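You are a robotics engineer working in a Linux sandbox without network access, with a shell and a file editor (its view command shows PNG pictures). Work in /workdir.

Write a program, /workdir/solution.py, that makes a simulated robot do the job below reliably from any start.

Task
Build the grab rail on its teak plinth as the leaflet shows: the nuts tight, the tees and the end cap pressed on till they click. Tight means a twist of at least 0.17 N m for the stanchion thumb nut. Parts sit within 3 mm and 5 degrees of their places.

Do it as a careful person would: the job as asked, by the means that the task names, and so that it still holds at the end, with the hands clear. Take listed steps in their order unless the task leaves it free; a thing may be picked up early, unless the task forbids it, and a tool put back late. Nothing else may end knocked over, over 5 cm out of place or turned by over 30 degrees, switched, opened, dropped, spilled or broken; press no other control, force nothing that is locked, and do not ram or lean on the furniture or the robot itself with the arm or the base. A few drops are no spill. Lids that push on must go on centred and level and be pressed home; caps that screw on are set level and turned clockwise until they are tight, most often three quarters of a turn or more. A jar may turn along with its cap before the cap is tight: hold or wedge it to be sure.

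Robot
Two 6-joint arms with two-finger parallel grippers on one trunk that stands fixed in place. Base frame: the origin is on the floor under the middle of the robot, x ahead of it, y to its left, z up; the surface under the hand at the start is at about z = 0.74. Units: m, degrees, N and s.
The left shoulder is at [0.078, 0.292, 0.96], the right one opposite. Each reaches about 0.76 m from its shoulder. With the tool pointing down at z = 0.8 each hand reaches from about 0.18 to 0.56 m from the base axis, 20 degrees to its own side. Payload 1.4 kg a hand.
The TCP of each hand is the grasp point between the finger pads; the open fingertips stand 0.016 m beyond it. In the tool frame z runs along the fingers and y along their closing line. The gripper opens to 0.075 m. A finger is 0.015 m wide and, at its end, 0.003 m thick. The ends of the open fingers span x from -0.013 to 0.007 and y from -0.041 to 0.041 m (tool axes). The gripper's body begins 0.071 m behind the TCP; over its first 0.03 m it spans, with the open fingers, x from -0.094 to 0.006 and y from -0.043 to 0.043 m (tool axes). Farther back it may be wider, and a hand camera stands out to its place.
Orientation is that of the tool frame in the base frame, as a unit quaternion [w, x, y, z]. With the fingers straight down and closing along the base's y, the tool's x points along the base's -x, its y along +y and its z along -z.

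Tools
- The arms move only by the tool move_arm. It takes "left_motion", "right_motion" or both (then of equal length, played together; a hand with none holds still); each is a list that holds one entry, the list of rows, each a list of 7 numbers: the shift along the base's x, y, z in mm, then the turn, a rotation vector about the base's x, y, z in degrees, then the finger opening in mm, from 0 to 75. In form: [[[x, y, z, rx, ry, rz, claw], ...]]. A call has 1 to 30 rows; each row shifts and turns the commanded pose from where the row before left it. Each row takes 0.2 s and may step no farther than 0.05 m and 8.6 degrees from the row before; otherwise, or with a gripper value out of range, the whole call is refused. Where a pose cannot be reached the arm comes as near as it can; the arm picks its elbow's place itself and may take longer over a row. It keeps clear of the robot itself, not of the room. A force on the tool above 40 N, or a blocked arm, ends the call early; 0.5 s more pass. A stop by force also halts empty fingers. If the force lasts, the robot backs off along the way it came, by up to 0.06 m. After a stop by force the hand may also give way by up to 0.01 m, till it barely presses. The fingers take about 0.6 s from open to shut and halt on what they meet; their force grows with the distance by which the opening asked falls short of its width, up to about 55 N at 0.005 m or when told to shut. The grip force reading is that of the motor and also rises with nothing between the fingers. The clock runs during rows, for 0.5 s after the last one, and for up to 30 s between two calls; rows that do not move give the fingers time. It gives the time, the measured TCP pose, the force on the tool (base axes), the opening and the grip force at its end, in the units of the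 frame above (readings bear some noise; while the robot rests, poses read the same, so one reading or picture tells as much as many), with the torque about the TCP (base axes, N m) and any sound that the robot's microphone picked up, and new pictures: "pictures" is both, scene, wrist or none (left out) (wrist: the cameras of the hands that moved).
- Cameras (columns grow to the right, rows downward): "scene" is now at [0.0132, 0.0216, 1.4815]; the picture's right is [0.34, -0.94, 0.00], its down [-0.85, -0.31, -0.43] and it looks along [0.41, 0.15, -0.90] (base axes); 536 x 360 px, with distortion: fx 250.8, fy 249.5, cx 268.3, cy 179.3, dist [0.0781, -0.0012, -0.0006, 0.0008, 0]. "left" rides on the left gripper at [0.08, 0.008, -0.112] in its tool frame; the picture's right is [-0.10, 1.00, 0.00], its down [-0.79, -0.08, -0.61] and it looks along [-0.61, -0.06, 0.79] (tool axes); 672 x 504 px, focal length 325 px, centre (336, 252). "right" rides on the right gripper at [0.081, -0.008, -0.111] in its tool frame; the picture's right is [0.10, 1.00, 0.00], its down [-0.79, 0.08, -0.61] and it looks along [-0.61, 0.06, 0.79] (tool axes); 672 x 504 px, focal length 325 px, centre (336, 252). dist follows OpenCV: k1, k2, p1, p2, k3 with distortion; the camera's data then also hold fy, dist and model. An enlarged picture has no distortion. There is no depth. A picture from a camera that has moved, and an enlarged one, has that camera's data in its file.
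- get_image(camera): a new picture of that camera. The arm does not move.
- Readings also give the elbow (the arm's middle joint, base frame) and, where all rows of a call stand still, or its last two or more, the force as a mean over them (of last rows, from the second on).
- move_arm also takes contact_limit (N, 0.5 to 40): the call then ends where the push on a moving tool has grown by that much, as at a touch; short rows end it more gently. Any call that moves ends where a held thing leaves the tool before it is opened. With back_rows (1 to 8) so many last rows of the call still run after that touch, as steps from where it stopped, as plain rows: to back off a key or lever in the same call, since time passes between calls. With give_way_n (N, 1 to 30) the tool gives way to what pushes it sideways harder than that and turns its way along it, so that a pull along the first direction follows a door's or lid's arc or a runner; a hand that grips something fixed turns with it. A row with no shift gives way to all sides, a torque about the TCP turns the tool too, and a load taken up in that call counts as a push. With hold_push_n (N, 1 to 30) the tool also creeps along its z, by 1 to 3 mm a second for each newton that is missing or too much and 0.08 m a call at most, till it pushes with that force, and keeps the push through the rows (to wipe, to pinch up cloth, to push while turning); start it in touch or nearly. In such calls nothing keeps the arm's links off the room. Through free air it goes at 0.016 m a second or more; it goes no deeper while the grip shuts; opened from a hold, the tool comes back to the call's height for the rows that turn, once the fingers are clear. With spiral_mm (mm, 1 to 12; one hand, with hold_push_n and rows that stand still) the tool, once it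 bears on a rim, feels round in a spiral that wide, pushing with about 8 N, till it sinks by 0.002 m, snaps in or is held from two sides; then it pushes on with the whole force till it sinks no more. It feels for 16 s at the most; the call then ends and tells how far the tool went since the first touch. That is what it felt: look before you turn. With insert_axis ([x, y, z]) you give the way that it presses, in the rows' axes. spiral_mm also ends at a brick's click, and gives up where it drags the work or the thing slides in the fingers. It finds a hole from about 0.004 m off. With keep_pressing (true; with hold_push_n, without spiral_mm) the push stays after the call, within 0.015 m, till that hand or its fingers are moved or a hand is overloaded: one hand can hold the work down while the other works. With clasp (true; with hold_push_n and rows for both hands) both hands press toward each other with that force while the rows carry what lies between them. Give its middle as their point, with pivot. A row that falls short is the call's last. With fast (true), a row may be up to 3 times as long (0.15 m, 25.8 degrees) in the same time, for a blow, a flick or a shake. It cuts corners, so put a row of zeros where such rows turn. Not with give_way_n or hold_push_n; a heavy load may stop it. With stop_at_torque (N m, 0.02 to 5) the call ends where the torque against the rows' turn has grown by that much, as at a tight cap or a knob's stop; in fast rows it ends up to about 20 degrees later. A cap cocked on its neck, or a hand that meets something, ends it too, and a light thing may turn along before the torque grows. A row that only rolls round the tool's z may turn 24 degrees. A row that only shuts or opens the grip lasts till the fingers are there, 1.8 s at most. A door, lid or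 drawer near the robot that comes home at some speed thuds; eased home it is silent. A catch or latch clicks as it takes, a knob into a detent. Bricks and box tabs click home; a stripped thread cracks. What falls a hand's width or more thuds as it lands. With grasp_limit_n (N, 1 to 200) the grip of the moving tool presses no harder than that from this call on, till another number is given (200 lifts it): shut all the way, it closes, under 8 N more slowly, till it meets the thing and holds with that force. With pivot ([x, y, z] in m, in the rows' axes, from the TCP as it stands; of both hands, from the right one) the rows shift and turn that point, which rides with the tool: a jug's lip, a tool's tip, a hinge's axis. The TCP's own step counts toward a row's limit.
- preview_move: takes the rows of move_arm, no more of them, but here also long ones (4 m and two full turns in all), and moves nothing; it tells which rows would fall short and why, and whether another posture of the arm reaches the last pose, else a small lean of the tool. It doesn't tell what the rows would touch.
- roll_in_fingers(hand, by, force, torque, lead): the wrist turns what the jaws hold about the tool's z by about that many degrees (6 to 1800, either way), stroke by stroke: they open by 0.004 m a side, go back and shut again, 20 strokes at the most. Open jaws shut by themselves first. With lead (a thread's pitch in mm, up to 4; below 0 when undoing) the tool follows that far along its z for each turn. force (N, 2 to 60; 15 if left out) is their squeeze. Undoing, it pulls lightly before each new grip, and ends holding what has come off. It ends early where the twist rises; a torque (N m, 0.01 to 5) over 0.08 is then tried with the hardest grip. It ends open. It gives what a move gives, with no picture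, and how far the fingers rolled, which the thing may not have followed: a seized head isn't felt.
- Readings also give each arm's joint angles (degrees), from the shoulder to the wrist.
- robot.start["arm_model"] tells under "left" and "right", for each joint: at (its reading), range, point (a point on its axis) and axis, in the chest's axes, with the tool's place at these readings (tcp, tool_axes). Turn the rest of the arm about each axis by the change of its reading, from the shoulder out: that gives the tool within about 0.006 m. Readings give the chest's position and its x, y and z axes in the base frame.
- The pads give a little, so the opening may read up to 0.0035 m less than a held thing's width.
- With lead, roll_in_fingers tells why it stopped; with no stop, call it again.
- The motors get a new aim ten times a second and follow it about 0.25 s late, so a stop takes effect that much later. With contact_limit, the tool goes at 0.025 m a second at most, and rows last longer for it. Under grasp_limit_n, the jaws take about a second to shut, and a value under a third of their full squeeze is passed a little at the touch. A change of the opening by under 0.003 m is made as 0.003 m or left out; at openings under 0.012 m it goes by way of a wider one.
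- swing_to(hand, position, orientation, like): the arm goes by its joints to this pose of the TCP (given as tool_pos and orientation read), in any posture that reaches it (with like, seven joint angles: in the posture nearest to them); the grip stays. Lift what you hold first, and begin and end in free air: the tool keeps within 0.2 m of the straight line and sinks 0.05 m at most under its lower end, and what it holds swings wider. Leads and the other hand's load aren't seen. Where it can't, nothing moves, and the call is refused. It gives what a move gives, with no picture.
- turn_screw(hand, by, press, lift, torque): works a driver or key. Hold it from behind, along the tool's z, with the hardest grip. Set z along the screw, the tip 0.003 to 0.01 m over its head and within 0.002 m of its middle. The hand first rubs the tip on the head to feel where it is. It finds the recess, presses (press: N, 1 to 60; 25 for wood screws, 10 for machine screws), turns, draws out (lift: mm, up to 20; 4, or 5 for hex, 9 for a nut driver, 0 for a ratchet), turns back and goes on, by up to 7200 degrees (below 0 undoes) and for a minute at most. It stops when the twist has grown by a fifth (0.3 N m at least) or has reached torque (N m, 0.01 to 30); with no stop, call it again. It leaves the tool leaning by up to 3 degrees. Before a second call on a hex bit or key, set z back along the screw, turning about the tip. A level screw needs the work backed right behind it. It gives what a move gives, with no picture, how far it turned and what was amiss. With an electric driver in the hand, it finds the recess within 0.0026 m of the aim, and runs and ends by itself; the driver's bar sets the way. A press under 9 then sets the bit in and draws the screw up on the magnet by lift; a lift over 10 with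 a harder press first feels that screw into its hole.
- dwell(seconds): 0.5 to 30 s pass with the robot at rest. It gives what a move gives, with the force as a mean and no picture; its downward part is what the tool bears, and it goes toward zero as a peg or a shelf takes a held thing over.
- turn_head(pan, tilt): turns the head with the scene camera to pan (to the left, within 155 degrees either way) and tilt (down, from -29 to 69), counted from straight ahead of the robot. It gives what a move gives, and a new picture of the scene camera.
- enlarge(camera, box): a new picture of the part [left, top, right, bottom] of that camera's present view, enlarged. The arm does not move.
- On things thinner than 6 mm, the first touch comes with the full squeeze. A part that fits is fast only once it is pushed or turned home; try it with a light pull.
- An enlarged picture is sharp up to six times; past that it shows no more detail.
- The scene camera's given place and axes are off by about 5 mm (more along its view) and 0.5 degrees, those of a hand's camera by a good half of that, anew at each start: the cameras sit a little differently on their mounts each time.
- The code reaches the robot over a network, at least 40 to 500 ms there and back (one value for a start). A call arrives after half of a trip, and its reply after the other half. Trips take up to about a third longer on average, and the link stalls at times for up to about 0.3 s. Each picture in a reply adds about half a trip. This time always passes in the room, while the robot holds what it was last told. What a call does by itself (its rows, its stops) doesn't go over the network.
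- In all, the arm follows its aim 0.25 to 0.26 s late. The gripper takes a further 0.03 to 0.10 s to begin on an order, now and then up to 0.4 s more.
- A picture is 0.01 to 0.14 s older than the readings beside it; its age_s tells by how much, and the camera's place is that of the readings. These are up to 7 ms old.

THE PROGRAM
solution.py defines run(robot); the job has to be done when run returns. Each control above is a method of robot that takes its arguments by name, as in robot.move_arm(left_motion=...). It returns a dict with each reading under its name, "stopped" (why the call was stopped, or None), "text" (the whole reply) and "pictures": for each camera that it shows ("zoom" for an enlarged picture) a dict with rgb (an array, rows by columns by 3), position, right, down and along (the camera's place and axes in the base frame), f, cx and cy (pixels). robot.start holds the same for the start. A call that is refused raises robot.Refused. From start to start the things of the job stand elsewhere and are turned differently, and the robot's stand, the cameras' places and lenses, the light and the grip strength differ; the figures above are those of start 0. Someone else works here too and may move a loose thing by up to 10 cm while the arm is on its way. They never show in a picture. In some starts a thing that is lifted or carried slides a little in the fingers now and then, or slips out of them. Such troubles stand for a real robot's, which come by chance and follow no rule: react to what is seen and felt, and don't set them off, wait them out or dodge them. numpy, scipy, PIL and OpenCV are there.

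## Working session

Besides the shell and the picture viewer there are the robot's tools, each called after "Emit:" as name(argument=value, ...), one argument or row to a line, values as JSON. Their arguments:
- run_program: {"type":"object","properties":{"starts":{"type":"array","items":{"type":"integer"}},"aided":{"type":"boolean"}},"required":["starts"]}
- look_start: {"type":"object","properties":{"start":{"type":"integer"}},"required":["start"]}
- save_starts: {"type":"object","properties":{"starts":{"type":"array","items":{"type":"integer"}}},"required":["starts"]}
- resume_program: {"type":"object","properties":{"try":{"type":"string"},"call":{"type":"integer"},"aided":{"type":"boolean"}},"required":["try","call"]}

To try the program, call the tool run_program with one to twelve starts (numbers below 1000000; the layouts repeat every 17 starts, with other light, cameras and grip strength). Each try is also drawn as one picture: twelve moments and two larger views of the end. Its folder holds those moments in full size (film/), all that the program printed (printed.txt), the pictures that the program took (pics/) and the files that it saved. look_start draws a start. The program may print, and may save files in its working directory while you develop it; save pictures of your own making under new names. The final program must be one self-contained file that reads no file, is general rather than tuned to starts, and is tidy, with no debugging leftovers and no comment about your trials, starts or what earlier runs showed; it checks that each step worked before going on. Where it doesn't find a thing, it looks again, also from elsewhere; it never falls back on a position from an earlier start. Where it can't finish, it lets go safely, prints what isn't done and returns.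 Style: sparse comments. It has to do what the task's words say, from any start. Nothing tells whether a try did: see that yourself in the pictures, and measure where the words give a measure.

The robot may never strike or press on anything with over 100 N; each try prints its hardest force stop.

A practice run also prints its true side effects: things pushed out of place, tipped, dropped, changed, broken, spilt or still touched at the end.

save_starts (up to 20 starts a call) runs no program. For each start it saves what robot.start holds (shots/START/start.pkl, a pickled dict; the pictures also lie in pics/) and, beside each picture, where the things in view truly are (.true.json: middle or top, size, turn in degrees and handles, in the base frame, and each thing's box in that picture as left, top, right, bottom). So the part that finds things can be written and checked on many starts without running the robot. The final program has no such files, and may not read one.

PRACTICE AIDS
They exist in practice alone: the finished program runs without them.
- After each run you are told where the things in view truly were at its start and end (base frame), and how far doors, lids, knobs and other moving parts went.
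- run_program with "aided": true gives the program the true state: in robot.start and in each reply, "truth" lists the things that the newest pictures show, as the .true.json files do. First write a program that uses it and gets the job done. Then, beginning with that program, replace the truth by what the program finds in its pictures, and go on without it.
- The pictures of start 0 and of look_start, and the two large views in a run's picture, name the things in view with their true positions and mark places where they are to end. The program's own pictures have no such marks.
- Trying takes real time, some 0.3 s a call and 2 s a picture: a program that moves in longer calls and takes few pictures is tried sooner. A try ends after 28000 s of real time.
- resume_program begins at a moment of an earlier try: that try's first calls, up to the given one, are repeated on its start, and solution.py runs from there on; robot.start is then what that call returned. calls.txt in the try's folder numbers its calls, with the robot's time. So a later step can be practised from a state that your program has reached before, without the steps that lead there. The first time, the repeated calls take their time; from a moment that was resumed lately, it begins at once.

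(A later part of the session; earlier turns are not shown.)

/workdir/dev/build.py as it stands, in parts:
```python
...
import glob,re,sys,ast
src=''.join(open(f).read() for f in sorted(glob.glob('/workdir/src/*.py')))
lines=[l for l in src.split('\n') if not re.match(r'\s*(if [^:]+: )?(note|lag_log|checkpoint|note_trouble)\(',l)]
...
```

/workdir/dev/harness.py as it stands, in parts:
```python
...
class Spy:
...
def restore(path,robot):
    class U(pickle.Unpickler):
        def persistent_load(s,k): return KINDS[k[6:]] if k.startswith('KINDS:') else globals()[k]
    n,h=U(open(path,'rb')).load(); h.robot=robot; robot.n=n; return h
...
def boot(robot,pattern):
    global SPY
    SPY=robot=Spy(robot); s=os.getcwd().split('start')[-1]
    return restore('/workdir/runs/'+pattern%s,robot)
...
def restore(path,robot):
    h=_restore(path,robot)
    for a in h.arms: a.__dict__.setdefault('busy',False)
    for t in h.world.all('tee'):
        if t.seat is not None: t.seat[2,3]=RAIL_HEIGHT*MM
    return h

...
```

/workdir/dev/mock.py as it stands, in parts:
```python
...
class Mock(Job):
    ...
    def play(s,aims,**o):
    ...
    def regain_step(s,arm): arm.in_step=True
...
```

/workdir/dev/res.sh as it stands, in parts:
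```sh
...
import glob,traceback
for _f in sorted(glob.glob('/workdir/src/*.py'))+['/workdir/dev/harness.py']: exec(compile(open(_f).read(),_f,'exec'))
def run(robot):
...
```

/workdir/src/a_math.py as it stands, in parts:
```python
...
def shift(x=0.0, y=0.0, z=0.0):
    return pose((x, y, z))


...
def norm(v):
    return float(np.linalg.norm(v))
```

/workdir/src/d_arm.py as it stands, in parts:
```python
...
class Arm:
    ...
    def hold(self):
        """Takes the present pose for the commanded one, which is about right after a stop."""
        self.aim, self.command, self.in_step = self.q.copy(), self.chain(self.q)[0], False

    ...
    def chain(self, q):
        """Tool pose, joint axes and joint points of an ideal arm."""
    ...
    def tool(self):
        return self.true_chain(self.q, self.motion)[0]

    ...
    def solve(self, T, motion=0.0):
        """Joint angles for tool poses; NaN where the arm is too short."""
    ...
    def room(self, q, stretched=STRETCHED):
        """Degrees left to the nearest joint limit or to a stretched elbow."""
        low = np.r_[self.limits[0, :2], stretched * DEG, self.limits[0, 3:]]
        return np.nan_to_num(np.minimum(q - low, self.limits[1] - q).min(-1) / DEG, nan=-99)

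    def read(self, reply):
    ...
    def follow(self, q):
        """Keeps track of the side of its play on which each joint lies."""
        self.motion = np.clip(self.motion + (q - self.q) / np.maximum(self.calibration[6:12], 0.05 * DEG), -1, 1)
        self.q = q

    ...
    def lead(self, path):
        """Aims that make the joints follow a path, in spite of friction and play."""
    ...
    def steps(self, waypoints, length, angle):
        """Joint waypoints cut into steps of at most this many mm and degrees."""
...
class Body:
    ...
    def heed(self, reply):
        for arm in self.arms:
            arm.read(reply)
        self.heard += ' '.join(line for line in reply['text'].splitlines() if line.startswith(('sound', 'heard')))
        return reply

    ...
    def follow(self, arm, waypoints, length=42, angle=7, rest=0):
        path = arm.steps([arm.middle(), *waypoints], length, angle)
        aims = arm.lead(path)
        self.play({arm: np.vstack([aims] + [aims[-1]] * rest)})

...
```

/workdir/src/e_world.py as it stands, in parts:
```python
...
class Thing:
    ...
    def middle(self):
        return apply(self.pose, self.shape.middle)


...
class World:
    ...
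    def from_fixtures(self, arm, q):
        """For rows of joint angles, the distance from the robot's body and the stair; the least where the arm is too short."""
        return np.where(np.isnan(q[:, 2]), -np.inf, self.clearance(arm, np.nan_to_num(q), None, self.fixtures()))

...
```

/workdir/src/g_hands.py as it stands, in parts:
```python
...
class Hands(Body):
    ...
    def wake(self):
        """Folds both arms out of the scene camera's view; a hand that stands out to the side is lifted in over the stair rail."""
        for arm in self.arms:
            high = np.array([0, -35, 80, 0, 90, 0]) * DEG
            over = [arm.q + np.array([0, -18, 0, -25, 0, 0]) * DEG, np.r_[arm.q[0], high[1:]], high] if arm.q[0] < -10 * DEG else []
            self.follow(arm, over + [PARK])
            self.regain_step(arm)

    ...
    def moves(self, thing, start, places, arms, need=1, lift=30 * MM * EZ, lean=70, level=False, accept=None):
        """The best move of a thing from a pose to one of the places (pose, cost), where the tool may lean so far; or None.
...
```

```bash
cd /workdir; cat > /tmp/cal.py <<'E'
import glob,sys,os
os.chdir('/tmp')
for _f in sorted(glob.glob('/workdir/src/*.py'))+['/workdir/dev/harness.py']: exec(compile(open(_f).read(),_f,'exec'))
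class R: pass
for r in sorted(glob.glob('/workdir/runs/07[67]_start*')):
    h=restore(r+'/ck_15.pkl',R())
    M={'l':[], 'r':[]}
    for l in open(r+'/moves.txt'):
        p=l.split(' ',2); M[p[1]].append(eval(p[2][:p[2].index(']')+1]))
    for a in h.arms:
        q=np.array(M[a.name[0]])[:,JOINTS]
        print(r[-12:],a.name[0],'off',a.calibration[:6]/DEG,'J4 max %.1f true %.1f'%(q[:,3].max(),q[:,3].max()+a.calibration[3]/DEG),'n near',(q[:,3]>q[:,3].max()-.25).sum(),' J6',q[:,5].min(),q[:,5].max())
E
python3 /tmp/cal.py
```

```text
076_start206 l off [ 0.5  0.5 -0.3 -1.2 -1.4 -2.5] J4 max 85.0 true 83.8 n near 1  J6 -101.7 101.1
076_start206 r off [-0.9  0.2 -0.1  0.   0.3  3.2] J4 max 73.0 true 73.0 n near 1  J6 -67.9 62.8
076_start209 l off [ 0.1 -0.8  0.3 -4.2 -0.8 -1.1] J4 max 85.2 true 81.0 n near 1  J6 -109.2 102.1
076_start209 r off [-0.9 -0.1 -0.8 -1.8 -2.   1.6] J4 max 86.7 true 84.9 n near 1  J6 -109.3 100.4
076_start213 l off [-1.7 -0.5 -0.3  2.4  0.7 -1.9] J4 max 85.9 true 88.3 n near 1  J6 -108.5 102.2
076_start213 r off [ 1.5  0.2 -0.5 -2.8 -0.4 -0.5] J4 max 84.9 true 82.1 n near 1  J6 -59.0 91.0
076_start214 l off [-2.3  0.1  0.1  5.  -0.4 -0.3] J4 max 77.0 true 82.0 n near 1  J6 -113.9 109.5
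076_start214 r off [ 2.6 -1.4  0.3 -2.9  0.6 -0.6] J4 max 84.3 true 81.4 n near 1  J6 -107.2 68.1
076_start310 l off [ 1.3 -0.   0.5 -2.   0.5 -0.7] J4 max 86.2 true 84.2 n near 2  J6 -99.4 97.8
076_start310 r off [-1.4  0.1 -0.4  1.6 -1.2  1.9] J4 max 73.4 true 75.0 n near 1  J6 -109.5 79.1
076_start311 l off [ 0.1 -0.6  0.2 -4.  -0.9 -1.2] J4 max 83.2 true 79.2 n near 1  J6 -114.3 102.5
076_start311 r off [-0.9  0.1 -0.9 -1.8 -1.7  1.5] J4 max 84.5 true 82.7 n near 1  J6 -82.7 106.0
076_start312 l off [-1.7  0.2  0.3  1.1  1.9  2.2] J4 max 75.4 true 76.5 n near 1  J6 -94.8 105.4
076_start312 r off [ 2.2 -0.8 -0.2 -3.4  1.2  2.9] J4 max 79.9 true 76.5 n near 1  J6 -86.1 115.4
076_start313 l off [-1.2 -0.7  0.6  2.6 -0.3  3.7] J4 max 73.0 true 75.6 n near 1  J6 -110.2 95.6
076_start313 r off [ 1.2 -0.5  0.7 -0.4  0.7 -0.3] J4 max 77.4 true 77.0 n near 1  J6 -114.5 109.7
076_start314 l off [ 1.1 -0.  -0.4 -3.   1.   1. ] J4 max 69.0 true 66.0 n near 1  J6 -115.3 101.9
076_start314 r off [-1.7 -0.7  0.3 -1.3 -1.9 -1.5] J4 max 70.5 true 69.2 n near 1  J6 -77.1 78.0
076_start315 l off [-1.7  0.1 -0.2  2.1  0.7 -1.9] J4 max 85.9 true 88.0 n near 1  J6 -93.9 107.6
076_start315 r off [ 1.5 -0.6 -0.1 -2.8 -0.4 -0.3] J4 max 86.2 true 83.4 n near 1  J6 -58.6 90.4
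076_start316 l off [-2.6 -0.7  0.6  4.7 -0.3 -0.2] J4 max 73.9 true 78.6 n near 1  J6 -109.9 109.6
076_start316 r off [ 2.8 -0.9  0.4 -3.   0.7 -0.8] J4 max 83.5 true 80.5 n near 1  J6 -111.6 93.9
077_start214 l off [-2.4 -0.1  0.2  4.6 -0.3 -0.4] J4 max 82.3 true 86.9 n near 2  J6 -113.8 110.0
077_start214 r off [ 2.7 -0.5 -0.4 -2.7  0.7 -0.6] J4 max 84.5 true 81.8 n near 1  J6 -101.7 115.4
077_start310 l off [ 1.1 -0.5  0.7 -1.9  0.4 -0.8] J4 max 80.0 true 78.1 n near 1  J6 -101.4 98.3
077_start310 r off [-1.3  0.8 -0.9  2.  -1.2  2.1] J4 max 72.7 true 74.7 n near 1  J6 -109.6 72.5
077_start312 l off [-1.6 -0.9  0.7  1.3  1.9  2.2] J4 max 69.8 true 71.1 n near 1  J6 -106.5 103.6
077_start312 r off [ 2.2 -0.7 -0.4 -3.5  1.3  3. ] J4 max 71.5 true 68.0 n near 1  J6 -80.1 93.3
077_start315 l off [-1.7 -0.7 -0.5  2.5  0.6 -1.6] J4 max 86.7 true 89.2 n near 1  J6 -109.1 100.0
077_start315 r off [ 1.5  0.1 -0.1 -3.3 -0.4 -0.4] J4 max 86.4 true 83.1 n near 1  J6 -60.1 110.5
077_start316 l off [-2.6 -0.3  0.6  4.4 -0.3 -0.5] J4 max 73.5 true 77.9 n near 1  J6 -113.2 110.0
077_start316 r off [ 2.8 -0.2  0.1 -3.   0.7 -0.7] J4 max 79.7 true 76.7 n near 1  J6 -111.8 115.6
077_start323 l off [ 0.6 -0.3 -0.1 -2.9  0.5 -1.3] J4 max 82.2 true 79.3 n near 1  J6 -111.8 87.7
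077_start323 r off [ 0.1 -0.4  0.3 -2.2  1.8 -1.2] J4 max 71.0 true 68.8 n near 1  J6 -111.9 75.7
077_start324 l off [-0.5 -0.9  0.5  1.3 -0.3  0.6] J4 max 77.7 true 79.0 n near 1  J6 -114.3 111.5
077_start324 r off [ 1.3  0.  -0.1  2.   3.7  2.8] J4 max 72.4 true 74.4 n near 1  J6 -98.3 98.3
077_start325 l off [ 0.6 -0.7  0.6 -1.9 -1.3 -2.6] J4 max 82.7 true 80.8 n near 1  J6 -98.4 100.9
077_start325 r off [-1.1 -0.3  0.4  0.4  0.1  3.1] J4 max 81.5 true 81.9 n near 1  J6 -67.4 63.5
077_start329 l off [-1.6 -0.2  0.3  1.2  1.8  2. ] J4 max 75.5 true 76.7 n near 1  J6 -95.3 104.0
077_start329 r off [ 2.3 -0.9 -0.3 -3.5  1.4  3.2] J4 max 79.9 true 76.4 n near 1  J6 -80.2 86.4
077_start331 l off [ 1.3 -0.2 -0.6 -3.   0.8  0.9] J4 max 81.2 true 78.2 n near 1  J6 -113.5 65.4
077_start331 r off [-1.7 -0.4  0.4 -1.  -1.9 -1.3] J4 max 83.1 true 82.1 n near 1  J6 -65.4 80.0
077_start339 l off [-0.3 -0.3  0.3 -1.3 -1.4  2.7] J4 max 84.8 true 83.5 n near 1  J6 -94.9 110.2
077_start339 r off [ 0.   0.1  0.3 -0.5  0.2  1.5] J4 max 73.7 true 73.2 n near 1  J6 -113.7 107.5
```

```bash
cd /workdir; cat > solution.py <<'E'
import glob,traceback
for _f in sorted(glob.glob('/workdir/src/*.py'))+['/workdir/dev/harness.py']: exec(compile(open(_f).read(),_f,'exec'))
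def run(robot):
    global SPY
    SPY=robot=Spy(robot); h=Job(robot)
    h.wake()
    for arm in h.arms:
        s=1 if arm is h.left else -1
        for j5,j6 in ((90,0),(120,90),(60,-90)):
            base=np.array([5*s,0,80,76,j5,j6])*DEG
            h.follow(arm,[base]); out=[]
            for j4 in (80,83,85,87,87.8):
                q=base.copy(); q[3]=j4*DEG
                try: h.play({arm:np.array([q,q,q])})
                except Exception as e: print(e); h.regain_step(arm)
                out.append('%.1f'%(arm.q[3]/DEG))
            print(arm.name,j5,j6,out,arm.force)
        for sg in (1,-1):
            base=np.array([5*s,0,80,60,90,108*sg])*DEG
            h.follow(arm,[base]); out=[]
            for j in (112,115,117.8):
                q=base.copy(); q[5]=sg*j*DEG
                try: h.play({arm:np.array([q,q,q])})
                except Exception as e: print(e); h.regain_step(arm)
                out.append('%.1f'%(arm.q[5]/DEG))
            print(arm.name,'J6',out,arm.torque)
        h.follow(arm,[PARK])
E
```

```text
(no output)
```

Emit:
run_program(
  starts=[316,315,324,312],
  aided=true,
)

```text
start 316: the program ran to its end; ended at 131 s after 61 calls; force stops 0; side effects: none; picture: runs/079_start316/film.png
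truly, at the start (base frame, m): teak plinth middle [0.394, 0.134, 0.763], turned -91.0 degrees; stanchion pad middle [0.392, 0.329, 0.744], turned -88.0 degrees; rail stanchion middle [0.369, 0.39, 0.773], turned -92.0 degrees; stanchion pad middle [0.425, -0.058, 0.744], turned -103.0 degrees; rail stanchion middle [0.376, -0.137, 0.773], turned -95.0 degrees; leather grip middle [0.599, 0.144, 0.769], turned -178.0 degrees; grab rail tube middle [0.541, 0.15, 0.764], turned -178.0 degrees; tee fitting middle [0.645, 0.377, 0.755], turned -53.0 degrees; tee fitting middle [0.526, -0.175, 0.755], turned 11.0 degrees; stanchion thumb nut middle [0.399, 0.448, 0.747], turned -4.0 degrees; stanchion thumb nut middle [0.502, 0.381, 0.747], turned -79.0 degrees; stanchion thumb nut middle [0.424, -0.196, 0.747], turned -18.0 degrees; stanchion thumb nut middle [0.586, -0.173, 0.747], turned -60.0 degrees; rail end cap middle [0.597, -0.099, 0.753], turned 55.0 degrees; teal vinyl pleat middle [0.34, -0.318, 0.756], turned 0.0 degrees; blue vinyl bolster middle [0.425, -0.318, 0.759], turned 0.0 degrees
truly, at the end (base frame, m): teak plinth middle [0.394, 0.134, 0.763], turned -91.0 degrees; stanchion pad middle [0.392, 0.329, 0.744], turned -88.0 degrees; rail stanchion middle [0.369, 0.39, 0.773], turned -92.0 degrees; stanchion pad middle [0.425, -0.058, 0.744], turned -103.0 degrees; rail stanchion middle [0.376, -0.137, 0.773], turned -95.0 degrees; leather grip middle [0.599, 0.144, 0.769], turned -178.0 degrees; grab rail tube middle [0.541, 0.15, 0.764], turned -178.0 degrees; tee fitting middle [0.645, 0.377, 0.755], turned -53.0 degrees; tee fitting middle [0.526, -0.175, 0.755], turned 11.0 degrees; stanchion thumb nut middle [0.399, 0.448, 0.747], turned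 -4.0 degrees; stanchion thumb nut middle [0.502, 0.381, 0.747], turned -79.0 degrees; stanchion thumb nut middle [0.424, -0.196, 0.747], turned -18.0 degrees; stanchion thumb nut middle [0.586, -0.173, 0.747], turned -60.0 degrees; rail end cap middle [0.597, -0.099, 0.753], turned 55.0 degrees; teal vinyl pleat middle [0.34, -0.318, 0.756], turned 0.0 degrees; blue vinyl bolster middle [0.425, -0.318, 0.759], turned 0.0 degrees
left 90 0 ['79.7', '82.6', '84.5', '85.7', '85.8'] [1.6 0.1 1.7]
left 120 90 ['79.0', '82.1', '84.4', '85.9', '85.9'] [-1.7  0.8 -2.8]
left 60 -90 ['79.8', '82.8', '85.1', '85.5', '85.5'] [2.6 0.9 2.8]
left J6 ['111.5', '114.3', '117.3'] [ 0.  0. -0.]
left J6 ['-111.7', '-114.4', '-117.2'] [-0.   0.   0.1]
right 90 0 ['79.4', '82.6', '84.6', '86.4', '87.1'] [-0.1  0.  -0.7]
right 120 90 ['79.3', '82.2', '84.3', '86.7', '87.5'] [ 0.6 -0.3  0.3]
right 60 -90 ['79.5', '82.3', '84.1', '86.4', '87.3'] [-0.5  1.  -0.9]
right J6 ['111.4', '114.2', '117.2'] [-0. -0.  0.]
right J6 ['-111.5', '-114.4', '-117.1'] [ 0.1  0.  -0. ]

start 315: the program ran to its end; ended at 140 s after 60 calls; force stops 0; side effects: none; picture: runs/079_start315/film.png
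truly, at the start (base frame, m): teak plinth middle [0.258, 0.074, 0.763], turned -91.0 degrees; stanchion pad middle [0.235, 0.267, 0.744], turned -79.0 degrees; rail stanchion middle [0.206, 0.357, 0.773], turned -106.0 degrees; stanchion pad middle [0.282, -0.112, 0.744], turned -84.0 degrees; rail stanchion middle [0.216, -0.185, 0.773], turned -99.0 degrees; leather grip middle [0.441, 0.075, 0.769], turned -180.0 degrees; grab rail tube middle [0.383, 0.083, 0.764], turned -180.0 degrees; tee fitting middle [0.356, 0.292, 0.755], turned 107.0 degrees; tee fitting middle [0.329, -0.198, 0.755], turned 80.0 degrees; stanchion thumb nut middle [0.439, 0.263, 0.747], turned 10.0 degrees; stanchion thumb nut middle [0.538, 0.361, 0.747], turned 97.0 degrees; stanchion thumb nut middle [0.434, -0.187, 0.747], turned 34.0 degrees; stanchion thumb nut middle [0.552, -0.173, 0.747], turned -100.0 degrees; rail end cap middle [0.445, -0.08, 0.753], turned -33.0 degrees; tube rest middle [0.412, 0.075, 0.755], turned -90.0 degrees; blue vinyl bolster middle [0.275, -0.368, 0.759], turned 0.0 degrees
truly, at the end (base frame, m): teak plinth middle [0.258, 0.074, 0.763], turned -91.0 degrees; stanchion pad middle [0.235, 0.267, 0.744], turned -79.0 degrees; rail stanchion middle [0.206, 0.357, 0.773], turned -106.0 degrees; stanchion pad middle [0.282, -0.112, 0.744], turned -84.0 degrees; rail stanchion middle [0.216, -0.185, 0.773], turned -99.0 degrees; leather grip middle [0.441, 0.075, 0.769], turned -180.0 degrees; grab rail tube middle [0.383, 0.083, 0.764], turned -180.0 degrees; tee fitting middle [0.356, 0.292, 0.755], turned 107.0 degrees; tee fitting middle [0.329, -0.198, 0.755], turned 80.0 degrees; stanchion thumb nut middle [0.439, 0.263, 0.747], turned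 10.0 degrees; stanchion thumb nut middle [0.538, 0.361, 0.747], turned 97.0 degrees; stanchion thumb nut middle [0.434, -0.187, 0.747], turned 34.0 degrees; stanchion thumb nut middle [0.552, -0.173, 0.747], turned -100.0 degrees; rail end cap middle [0.445, -0.08, 0.753], turned -33.0 degrees; blue vinyl bolster middle [0.275, -0.368, 0.759], turned 0.0 degrees; white vinyl pleat middle [0.36, -0.368, 0.756], turned 0.0 degrees
left 90 0 ['79.7', '82.8', '84.8', '86.7', '87.2'] [-0.5  0.2  0.6]
left 120 90 ['79.7', '82.5', '84.4', '86.6', '87.4'] [-0.2 -0.6  0.4]
left 60 -90 ['79.9', '82.4', '84.4', '86.4', '87.3'] [-0.6  0.   0.2]
left J6 ['111.8', '114.6', '117.4'] [ 0. -0.  0.]
left J6 ['-111.6', '-114.6', '-117.4'] [-0.1 -0.   0. ]
right 90 0 ['79.0', '82.2', '84.5', '86.3', '87.1'] [ 1.8  0.1 -0.4]
right 120 90 ['79.6', '82.6', '84.3', '86.6', '87.4'] [-1.1 -1.2 -1.2]
right 60 -90 ['79.7', '82.7', '84.4', '86.6', '87.4'] [0.3 0.8 0.3]
right J6 ['111.7', '114.4', '117.2'] [-0.  -0.   0.1]
right J6 ['-111.5', '-114.3', '-117.1'] [-0. -0. -0.]

start 324: the program ran to its end; ended at 139 s after 60 calls; force stops 0; side effects: none; picture: runs/079_start324/film.png
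truly, at the start (base frame, m): teak plinth middle [0.355, 0.025, 0.763], turned -90.0 degrees; stanchion pad middle [0.345, 0.222, 0.744], turned -91.0 degrees; rail stanchion middle [0.341, 0.292, 0.773], turned -84.0 degrees; stanchion pad middle [0.324, -0.204, 0.744], turned -103.0 degrees; rail stanchion middle [0.338, -0.282, 0.773], turned -93.0 degrees; leather grip middle [0.532, 0.015, 0.769], turned 176.0 degrees; grab rail tube middle [0.475, 0.027, 0.764], turned 176.0 degrees; tee fitting middle [0.57, 0.338, 0.755], turned 41.0 degrees; tee fitting middle [0.445, -0.162, 0.755], turned -105.0 degrees; stanchion thumb nut middle [0.445, 0.344, 0.747], turned -58.0 degrees; stanchion thumb nut middle [0.653, 0.214, 0.747], turned -174.0 degrees; stanchion thumb nut middle [0.565, -0.311, 0.747], turned 158.0 degrees; stanchion thumb nut middle [0.548, -0.124, 0.747], turned -65.0 degrees; rail end cap middle [0.442, -0.264, 0.753], turned 65.0 degrees; tube rest middle [0.504, 0.017, 0.755], turned -94.0 degrees; teal vinyl pleat middle [0.29, -0.418, 0.756], turned 0.0 degrees
truly, at the end (base frame, m): teak plinth middle [0.355, 0.025, 0.763], turned -90.0 degrees; stanchion pad middle [0.345, 0.222, 0.744], turned -91.0 degrees; rail stanchion middle [0.341, 0.292, 0.773], turned -84.0 degrees; stanchion pad middle [0.324, -0.204, 0.744], turned -103.0 degrees; rail stanchion middle [0.338, -0.282, 0.773], turned -93.0 degrees; leather grip middle [0.532, 0.015, 0.769], turned 176.0 degrees; grab rail tube middle [0.475, 0.027, 0.764], turned 176.0 degrees; tee fitting middle [0.57, 0.338, 0.755], turned 41.0 degrees; tee fitting middle [0.445, -0.162, 0.755], turned -105.0 degrees; stanchion thumb nut middle [0.445, 0.344, 0.747], turned -58.0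 degrees; stanchion thumb nut middle [0.653, 0.214, 0.747], turned -174.0 degrees; stanchion thumb nut middle [0.565, -0.311, 0.747], turned 158.0 degrees; stanchion thumb nut middle [0.548, -0.124, 0.747], turned -65.0 degrees; rail end cap middle [0.442, -0.264, 0.753], turned 65.0 degrees; blue vinyl bolster middle [0.375, -0.418, 0.759], turned 0.0 degrees; teal vinyl pleat middle [0.29, -0.418, 0.756], turned 0.0 degrees
left 90 0 ['79.7', '82.5', '84.5', '86.6', '87.3'] [-0.2  0.9 -2.2]
left 120 90 ['79.6', '82.3', '84.5', '86.8', '87.2'] [ 1.5 -0.2  0.7]
left 60 -90 ['79.7', '82.5', '84.7', '86.7', '87.2'] [-0.2 -0.5  0. ]
left J6 ['111.5', '114.6', '117.0'] [ 0.   0.1 -0. ]
left J6 ['-111.4', '-114.5', '-117.5'] [-0. -0.  0.]
right 90 0 ['79.8', '82.7', '84.6', '86.7', '87.3'] [ 0.7 -0.2 -0.2]
right 120 90 ['79.6', '82.0', '84.5', '86.4', '87.4'] [-1.5 -1.  -0.1]
right 60 -90 ['79.8', '82.6', '84.8', '86.7', '87.3'] [2.3 0.1 1.1]
right J6 ['111.6', '114.5', '117.4'] [-0. -0. -0.]
right J6 ['-111.7', '-114.8', '-117.3'] [ 0.  0. -0.]

start 312: the program ran to its end; ended at 139 s after 61 calls; force stops 0; side effects: none; picture: runs/079_start312/film.png
truly, at the start (base frame, m): teak plinth middle [0.287, 0.066, 0.763], turned -84.0 degrees; stanchion pad middle [0.28, 0.275, 0.744], turned -90.0 degrees; rail stanchion middle [0.297, 0.379, 0.773], turned -148.0 degrees; stanchion pad middle [0.305, -0.129, 0.744], turned -92.0 degrees; rail stanchion middle [0.266, -0.196, 0.773], turned -84.0 degrees; leather grip middle [0.481, 0.115, 0.769], turned 176.0 degrees; grab rail tube middle [0.423, 0.127, 0.764], turned 176.0 degrees; tee fitting middle [0.401, 0.329, 0.755], turned 171.0 degrees; tee fitting middle [0.474, -0.068, 0.755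], turned 102.0 degrees; stanchion thumb nut middle [0.479, 0.296, 0.747], turned -76.0 degrees; stanchion thumb nut middle [0.478, 0.359, 0.747], turned -72.0 degrees; stanchion thumb nut middle [0.545, -0.257, 0.747], turned 93.0 degrees; stanchion thumb nut middle [0.46, -0.16, 0.747], turned 19.0 degrees; rail end cap middle [0.496, -0.233, 0.753], turned 10.0 degrees; tube rest middle [0.452, 0.117, 0.755], turned -94.0 degrees; blue vinyl bolster middle [0.325, -0.368, 0.759], turned 0.0 degrees
truly, at the end (base frame, m): teak plinth middle [0.287, 0.066, 0.763], turned -84.0 degrees; stanchion pad middle [0.28, 0.275, 0.744], turned -90.0 degrees; rail stanchion middle [0.297, 0.379, 0.773], turned -148.0 degrees; stanchion pad middle [0.305, -0.129, 0.744], turned -92.0 degrees; rail stanchion middle [0.266, -0.196, 0.773], turned -84.0 degrees; leather grip middle [0.481, 0.115, 0.769], turned 176.0 degrees; grab rail tube middle [0.423, 0.127, 0.764], turned 176.0 degrees; tee fitting middle [0.401, 0.329, 0.755], turned 171.0 degrees; tee fitting middle [0.474, -0.068, 0.755], turned 102.0 degrees; stanchion thumb nut middle [0.479, 0.296, 0.747], turned -76.0 degrees; stanchion thumb nut middle [0.478, 0.359, 0.747], turned -72.0 degrees; stanchion thumb nut middle [0.545, -0.257, 0.747], turned 93.0 degrees; stanchion thumb nut middle [0.46, -0.16, 0.747], turned 19.0 degrees; rail end cap middle [0.496, -0.233, 0.753], turned 10.0 degrees; blue vinyl bolster middle [0.325, -0.368, 0.759], turned 0.0 degrees; teal vinyl pleat middle [0.24, -0.368, 0.756], turned 0.0 degrees
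left 90 0 ['79.6', '82.9', '84.7', '86.7', '87.2'] [-0.5 -0.2 -0.6]
left 120 90 ['79.7', '82.9', '84.4', '86.7', '87.5'] [-0.1  0.5  0.1]
left 60 -90 ['79.4', '82.7', '84.1', '86.6', '87.3'] [0.3 0.4 0.7]
left J6 ['111.5', '114.5', '117.2'] [-0.  0. -0.]
left J6 ['-111.6', '-114.7', '-117.2'] [-0.  -0.1  0. ]
right 90 0 ['79.8', '82.2', '84.5', '86.5', '87.2'] [ 0.   0.  -0.8]
right 120 90 ['79.5', '82.7', '84.4', '86.6', '87.2'] [1.9 0.  1.7]
right 60 -90 ['79.6', '82.6', '85.0', '86.7', '87.4'] [-0.5  1.3 -1.5]
right J6 ['111.5', '114.7', '117.0'] [-0.   0.1  0. ]
right J6 ['-111.5', '-114.6', '-117.0'] [-0. -0. -0.]
```

```bash
cd /workdir; ls runs/078_start316; grep -E "^(67[5-9]|680|65[1-4])\b" runs/078_start316/calls.txt | cut -c1-900
```

```text
all.txt
calls.txt
ck_13.pkl
ck_14.pkl
ck_15.pkl
film
film.png
fits
lag.txt
moves.txt
notes.txt
pics
printed.txt
solution.py
651 1327.0 s move_arm
652 1328.7 s move_arm
653 1330.6 s move_arm
654 1332.5 s move_arm
675 1383.9 s move_arm
676 1384.9 s move_arm
677 1385.8 s move_arm
678 1386.7 s swing_to
679 1388.4 s move_arm
680 1390.9 s move_arm
```

```bash
cd /workdir; cat > /tmp/wd.py <<'E'
import glob,sys,os
os.chdir('/tmp')
for _f in sorted(glob.glob('/workdir/src/*.py'))+['/workdir/dev/harness.py']: exec(compile(open(_f).read(),_f,'exec'))
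class R: pass
h=restore('/workdir/runs/078_start316/ck_13.pkl',R())
arm=h.left
arm.q=np.radians([6.7,45.1,77.9,82.1,117.2,91.0]); arm.load=None; arm.hold()
print(arm.tool()[:3], arm.chain(arm.q)[0][:3,3])
back=-arm.tool()[:3,2]
ways=[way/norm(way) for way in (back,back+EZ,EZ,EZ+EX/2,EZ+EX,EZ-EY/2,EZ-EY)]
q=arm.solve(np.array([shift(*.04*w)@arm.tool() for w in ways]))
print(q/DEG, h.world.from_fixtures(arm,q)/MM, arm.room(q))
for k in range(7):
    c=np.clip(q[k],arm.limits[0]+2*DEG,arm.limits[1]-2*DEG); print((arm.chain(c)[0][:3,3]-arm.chain(arm.q)[0][:3,3])/MM)
E
python3 /tmp/wd.py; ls runs/078_start316/pics | sed -n '1,400p' | tr '\n' ' ' | cut -c1-1500
```

```text
[[-0.3 -0.9 -0.4  0.4]
 [-0.9  0.1  0.5  0.3]
 [-0.4  0.5 -0.8  0.8]] [0.4 0.3 0.8]
[[  9.1  47.7  66.   92.4 116.   93.3]
 [  8.   45.   69.2  91.4 116.5  92.2]
 [  6.6  42.4  73.2  89.5 117.2  90.9]
 [  6.5  47.1  65.9  92.  117.3  90.8]
 [  6.4  50.2  62.   92.7 117.4  90.7]
 [  9.2  43.4  72.6  90.2 115.9  93.3]
 [ 10.6  44.3  72.8  89.6 115.2  94.7]] [30. 30. 30. 30. 30. 30. 30.] [-4.4 -3.4 -1.5 -4.  -4.7 -2.2 -1.6]
[ 39.3 -24.3  20.8]
[ 28.7 -13.6  29. ]
[13.4 -1.2 34.3]
[40.7 -2.9 26.6]
[54.  -3.6 18.1]
[ 14.8 -20.9  28.7]
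[ 12.  -31.9  21.9]
576_left.json 576_left.png 578_left.json 578_left.png 580_left.json 580_left.png 582_left.json 582_left.png 595_left.json 595_left.png 597_left.json 597_left.png 602_scene.json 602_scene.png 603_zoom.json 603_zoom.png 604_zoom.json 604_zoom.png 605_zoom.json 605_zoom.png 606_zoom.json 606_zoom.png 607_zoom.json 607_zoom.png 608_zoom.json 608_zoom.png 610_left.json 610_left.png 612_left.json 612_left.png 616_left.json 616_left.png 618_left.json 618_left.png 626_right.json 626_right.png 627_zoom.json 627_zoom.png 629_right.json 629_right.png 630_zoom.json 630_zoom.png 632_right.json 632_right.png 633_zoom.json 633_zoom.png 635_right.json 635_right.png 636_zoom.json 636_zoom.png 638_right.json 638_right.png 639_zoom.json 639_zoom.png 647_right.json 647_right.png 649_right.json 649_right.png 651_right.json 651_right.png 657_right.json 657_right.png 659_right.json 659_right.png 661_right.json 661_right.png 663_right.json 663_right.png 666_right.json 666_right.png 669_right.json 669_right.png 672_right.json 672_right.png 675_right.json 675_right.png 678_right.json 678_right.png 683_right.json 683_right.png 691_left.json 691_left.png 692_zoom.json 692_zoom.png 741_left.json 741_left.png 742_zoom.json 742_zoom.png 747_scene.json 747_scene.png 748_zoom.json 748_zoom.png 749_zoom.json 749_zoom.png 750_zoom.json 750_zoom.png 751_zoom.json 751_zoom.png 752_zoom.json 752_zoom.png 753_zoom.json 753_zoom.png 755_left.json 755_left.png 756_zoom.json 756_zoom.png 776_zoom.json 776_zoom.png 77
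```

```bash
cd /workdir; cat > solution.py <<'E'
import glob,traceback
for _f in sorted(glob.glob('/workdir/src/*.py'))+['/workdir/dev/harness.py']: exec(compile(open(_f).read(),_f,'exec'))
def run(robot):
    h=boot(robot,'078_start%s/ck_13.pkl')
    arm=h.left; h.heed(robot.start); arm.load=None; arm.busy=False; arm.hold(); h.right.hold(); arm.claw=43.5
    print(robot.start['text'])
    back=-arm.tool()[:3,2]
    q=np.clip(arm.solve(shift(*.04*back)@arm.tool()),arm.limits[0]+2*DEG,arm.limits[1]-2*DEG)
    aims=arm.lead(arm.steps([arm.middle(),q],12,7))
    r=h.robot.turn_head(pan=25,tilt=55)
    for a in aims:
        h.play({arm:a[None]})
        print(a/DEG,arm.q/DEG,arm.force,arm.torque*10,h.robot.last['text'].split('\n')[0:1], [l for l in h.robot.last['text'].split('\n') if 'allow' in l or 'press' in l])
        r=h.robot.enlarge(camera='scene',box=[170,90,370,224])
        print([(t['centre'],t['yaw']) for t in r.get('truth',[]) if t['name']=='teak plinth'])
E
```

```text
(no output)
```

Emit:
resume_program(
  try="078_start316",
  call=678,
  aided=true,
)

```text
start 316: the program ran to its end; ended at 1394 s after 11 calls; force stops 0; side effects: wj rail is still touched; picture: runs/080_start316/film.png
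truly, at the start (base frame, m): teak plinth middle [0.394, 0.134, 0.763], turned -91.0 degrees; stanchion pad middle [0.392, 0.329, 0.744], turned -88.0 degrees; rail stanchion middle [0.369, 0.39, 0.773], turned -92.0 degrees; stanchion pad middle [0.425, -0.058, 0.744], turned -103.0 degrees; rail stanchion middle [0.376, -0.137, 0.773], turned -95.0 degrees; leather grip middle [0.599, 0.144, 0.769], turned -178.0 degrees; grab rail tube middle [0.541, 0.15, 0.764], turned -178.0 degrees; tee fitting middle [0.645, 0.377, 0.755], turned -53.0 degrees; tee fitting middle [0.526, -0.175, 0.755], turned 11.0 degrees; stanchion thumb nut middle [0.399, 0.448, 0.747], turned -4.0 degrees; stanchion thumb nut middle [0.502, 0.381, 0.747], turned -79.0 degrees; stanchion thumb nut middle [0.424, -0.196, 0.747], turned -18.0 degrees; stanchion thumb nut middle [0.586, -0.173, 0.747], turned -60.0 degrees; rail end cap middle [0.597, -0.099, 0.753], turned 55.0 degrees; teal vinyl pleat middle [0.34, -0.318, 0.756], turned 0.0 degrees; blue vinyl bolster middle [0.425, -0.318, 0.759], turned 0.0 degrees
truly, at the end (base frame, m): teak plinth middle [0.412, 0.133, 0.763], turned -101.0 degrees; stanchion pad middle [0.432, 0.23, 0.767], turned -101.0 degrees; rail stanchion middle [0.432, 0.23, 0.804], turned -101.0 degrees; stanchion pad middle [0.394, 0.034, 0.767], turned -101.0 degrees; rail stanchion middle [0.392, 0.035, 0.804], turned -102.0 degrees; leather grip middle [0.412, 0.129, 0.851], turned 168.0 degrees; grab rail tube middle [0.422, 0.173, 0.852], turned 168.0 degrees; tee fitting middle [0.433, 0.23, 0.842], turned 77.0 degrees; tee fitting middle [0.392, 0.034, 0.842], turned 81.0 degrees; stanchion thumb nut middle [0.481, 0.221, 0.782], turned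 -43.0 degrees; stanchion thumb nut middle [0.383, 0.241, 0.782], turned -119.0 degrees; stanchion thumb nut middle [0.442, 0.025, 0.782], turned -78.0 degrees; stanchion thumb nut middle [0.344, 0.044, 0.782], turned -43.0 degrees; rail end cap middle [0.597, -0.099, 0.753], turned 55.0 degrees; tube rest middle [0.571, 0.143, 0.755], turned -88.0 degrees; grab rail leaflet middle [0.783, 0.067, 0.873], turned -88.0 degrees
time: 1386.5
left_tool_pos: [0.406, 0.2963, 0.8447]
left_orientation: [0.036, -0.6, 0.738, 0.307]
left_ft_force: [-4.5, 1.5, 0.3]
left_ft_torque: [0.02, -0.06, 0.0]
left_width: 0.0433
left_gripper_force: 0.1
left_joint angles: [6.7, 44.9, 0.0, 77.9, 82.0, 117.2, 91.1]
left_elbow: [0.2649, 0.276, 1.1471]
right_tool_pos: [0.3379, -0.3004, 1.1515]
right_orientation: [0.702, -0.002, 0.713, 0.0]
right_ft_force: [0.7, 0.1, 0.5]
right_ft_torque: [-0.04, 0.06, -0.01]
right_width: 0.0413
right_gripper_force: 0.0
right_joint angles: [-0.4, -55.4, 0.0, 138.4, 8.0, 89.3, -0.1]
right_elbow: [-0.137, -0.2981, 1.1099]
chest position: [0.0001, -0.0, 0.9601]
chest axes: [[1.0, 0.0, 0.0], [0.0, 1.0, 0.0], [0.0, 0.0, 1.0]]
head pan, tilt: [0.0, 58.0]
[  7.5  46.   75.1  83.2 116.5  91.9] [  7.3  45.5  76.2  82.  116.8  91.5] [-10.3   3.6   0.5] [-1.  -7.2  0.5] ['time: 1389.0'] ["left joints allow a turn about the tool's z of: [220.0, -20.0]"]
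[([0.396, 0.134, 0.763], -93.0)]
[  7.9  46.5  72.7  84.  116.2  92.3] [  7.3  45.8  75.3  82.  116.8  90.7] [-20.6   6.2  -1.8] [ -1.6 -15.6   1.3] ['time: 1390.1'] ["left joints allow a turn about the tool's z of: [220.0, -20.0]"]
[([0.397, 0.134, 0.763], -93.0)]
[  8.4  47.   70.4  84.8 116.   92.8] [  7.7  46.7  71.8  81.8 117.   91.1] [-12.6   6.   -1.8] [-1.5 -9.5 -0.6] ['time: 1391.2'] ["left joints allow a turn about the tool's z of: [40.0, -20.0]"]
[([0.404, 0.134, 0.763], -97.0)]
[  8.9  47.6  68.   85.6 115.7  93.3] [  7.8  46.8  70.6  81.7 117.1  91.1] [-18.5   7.7  -2.7] [ -2.  -12.9  -0.4] ['time: 1392.3'] ["left joints allow a turn about the tool's z of: [30.0, -20.0]"]
[([0.406, 0.134, 0.763], -98.0)]
[  9.4  48.1  65.6  86.4 115.5  93.7] [  8.6  47.6  67.1  81.6 117.2  91.8] [-11.2   5.1  -2.2] [ -1.2 -12.   -0.3] ['time: 1393.4'] ["left joints allow a turn about the tool's z of: [20.0, -20.0]"]
[([0.412, 0.133, 0.763], -101.0)]
```

```bash
cd /workdir; cp bak/solution_075.py solution.py; ls runs/080_start316 runs/080_start316/pics | head -40
```

```text
runs/080_start316:
all.txt
calls.txt
film
film.png
fits
lag.txt
moves.txt
notes.txt
pics
printed.txt
solution.py

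runs/080_start316/pics:
740_scene.json
740_scene.png
742_zoom.json
742_zoom.png
744_zoom.json
744_zoom.png
746_zoom.json
746_zoom.png
748_zoom.json
748_zoom.png
750_zoom.json
750_zoom.png
```

View /workdir/runs/080_start316/film.png

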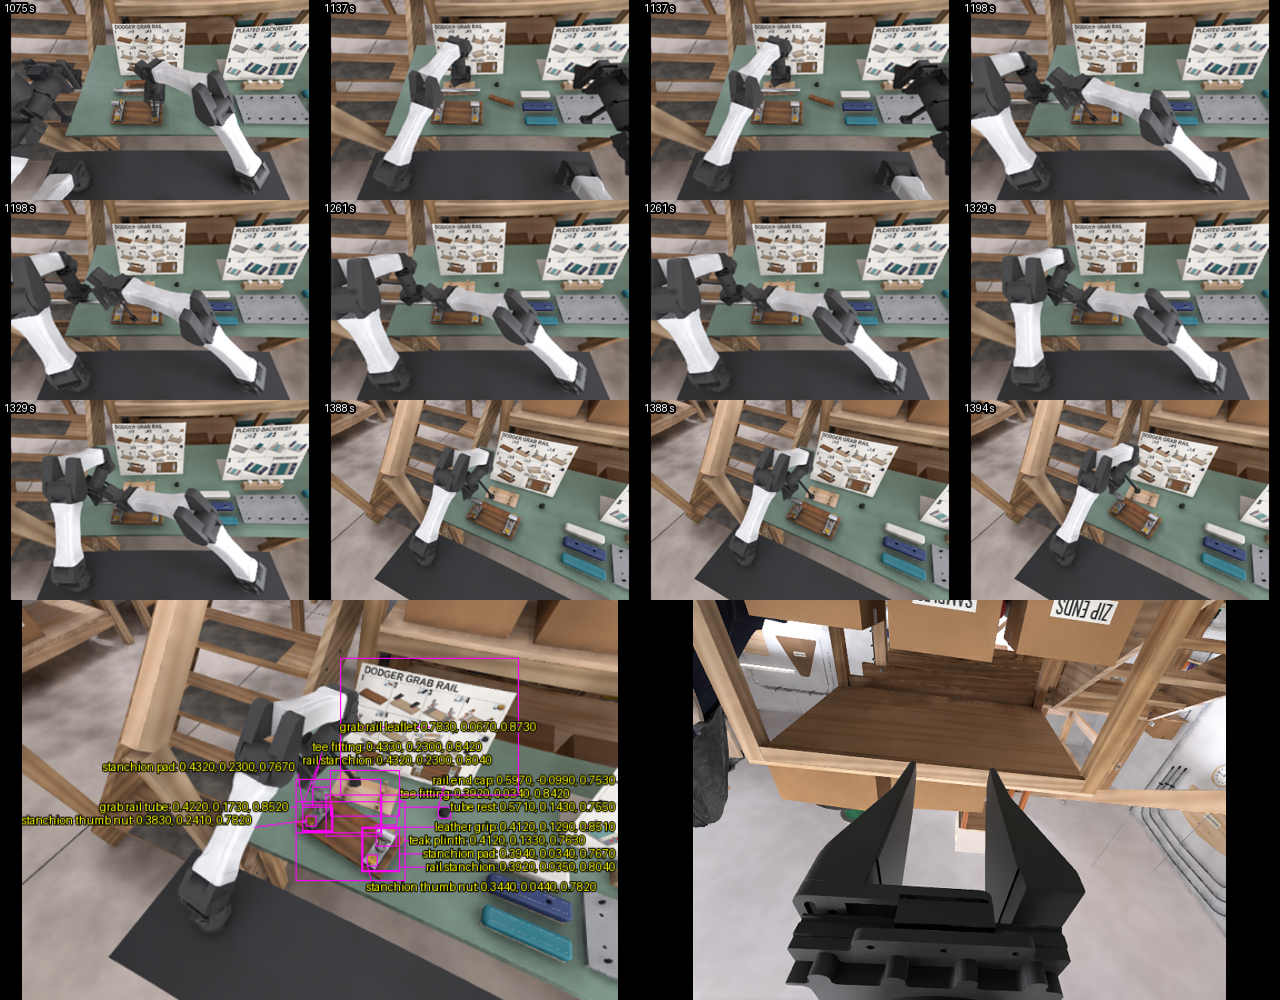

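```bash
cd /workdir; cat > solution.py <<'E'
import glob,traceback
for _f in sorted(glob.glob('/workdir/src/*.py'))+['/workdir/dev/harness.py']: exec(compile(open(_f).read(),_f,'exec'))
def run(robot):
    global SPY
    SPY=robot=Spy(robot); h=Job(robot)
    h.wake()
    arm=h.left
    for j2,j3,j5,j6,claw in ((0,80,117,91,75),(0,80,117,91,30),(28,78,117,91,75),(28,78,117,91,30),(28,78,90,0,30),(10,110,90,0,30),(-15,70,90,0,30),(-15,70,117,91,30),(-15,70,117,-91,30),(-15,70,135,91,30),(-15,70,135,-91,30),(-15,70,110,50,30),(-15,70,110,110,30)):
        base=np.array([7,j2,j3,74,j5,j6])*DEG; arm.claw=claw
        h.follow(arm,[base]); out=[]
        for j4 in (79,82,85,87.5):
            q=base.copy(); q[3]=j4*DEG
            try: h.play({arm:np.array([q,q,q])})
            except Exception as e: print(e); h.regain_step(arm)
            out.append('%.1f'%(arm.q[3]/DEG))
        print(j2,j3,j5,j6,claw,out,arm.q/DEG,arm.force,arm.torque*10,[l[-16:] for l in robot.last['text'].split('\n') if 'allow' in l])
    h.follow(arm,[PARK])
E
```

```text
(no output)
```

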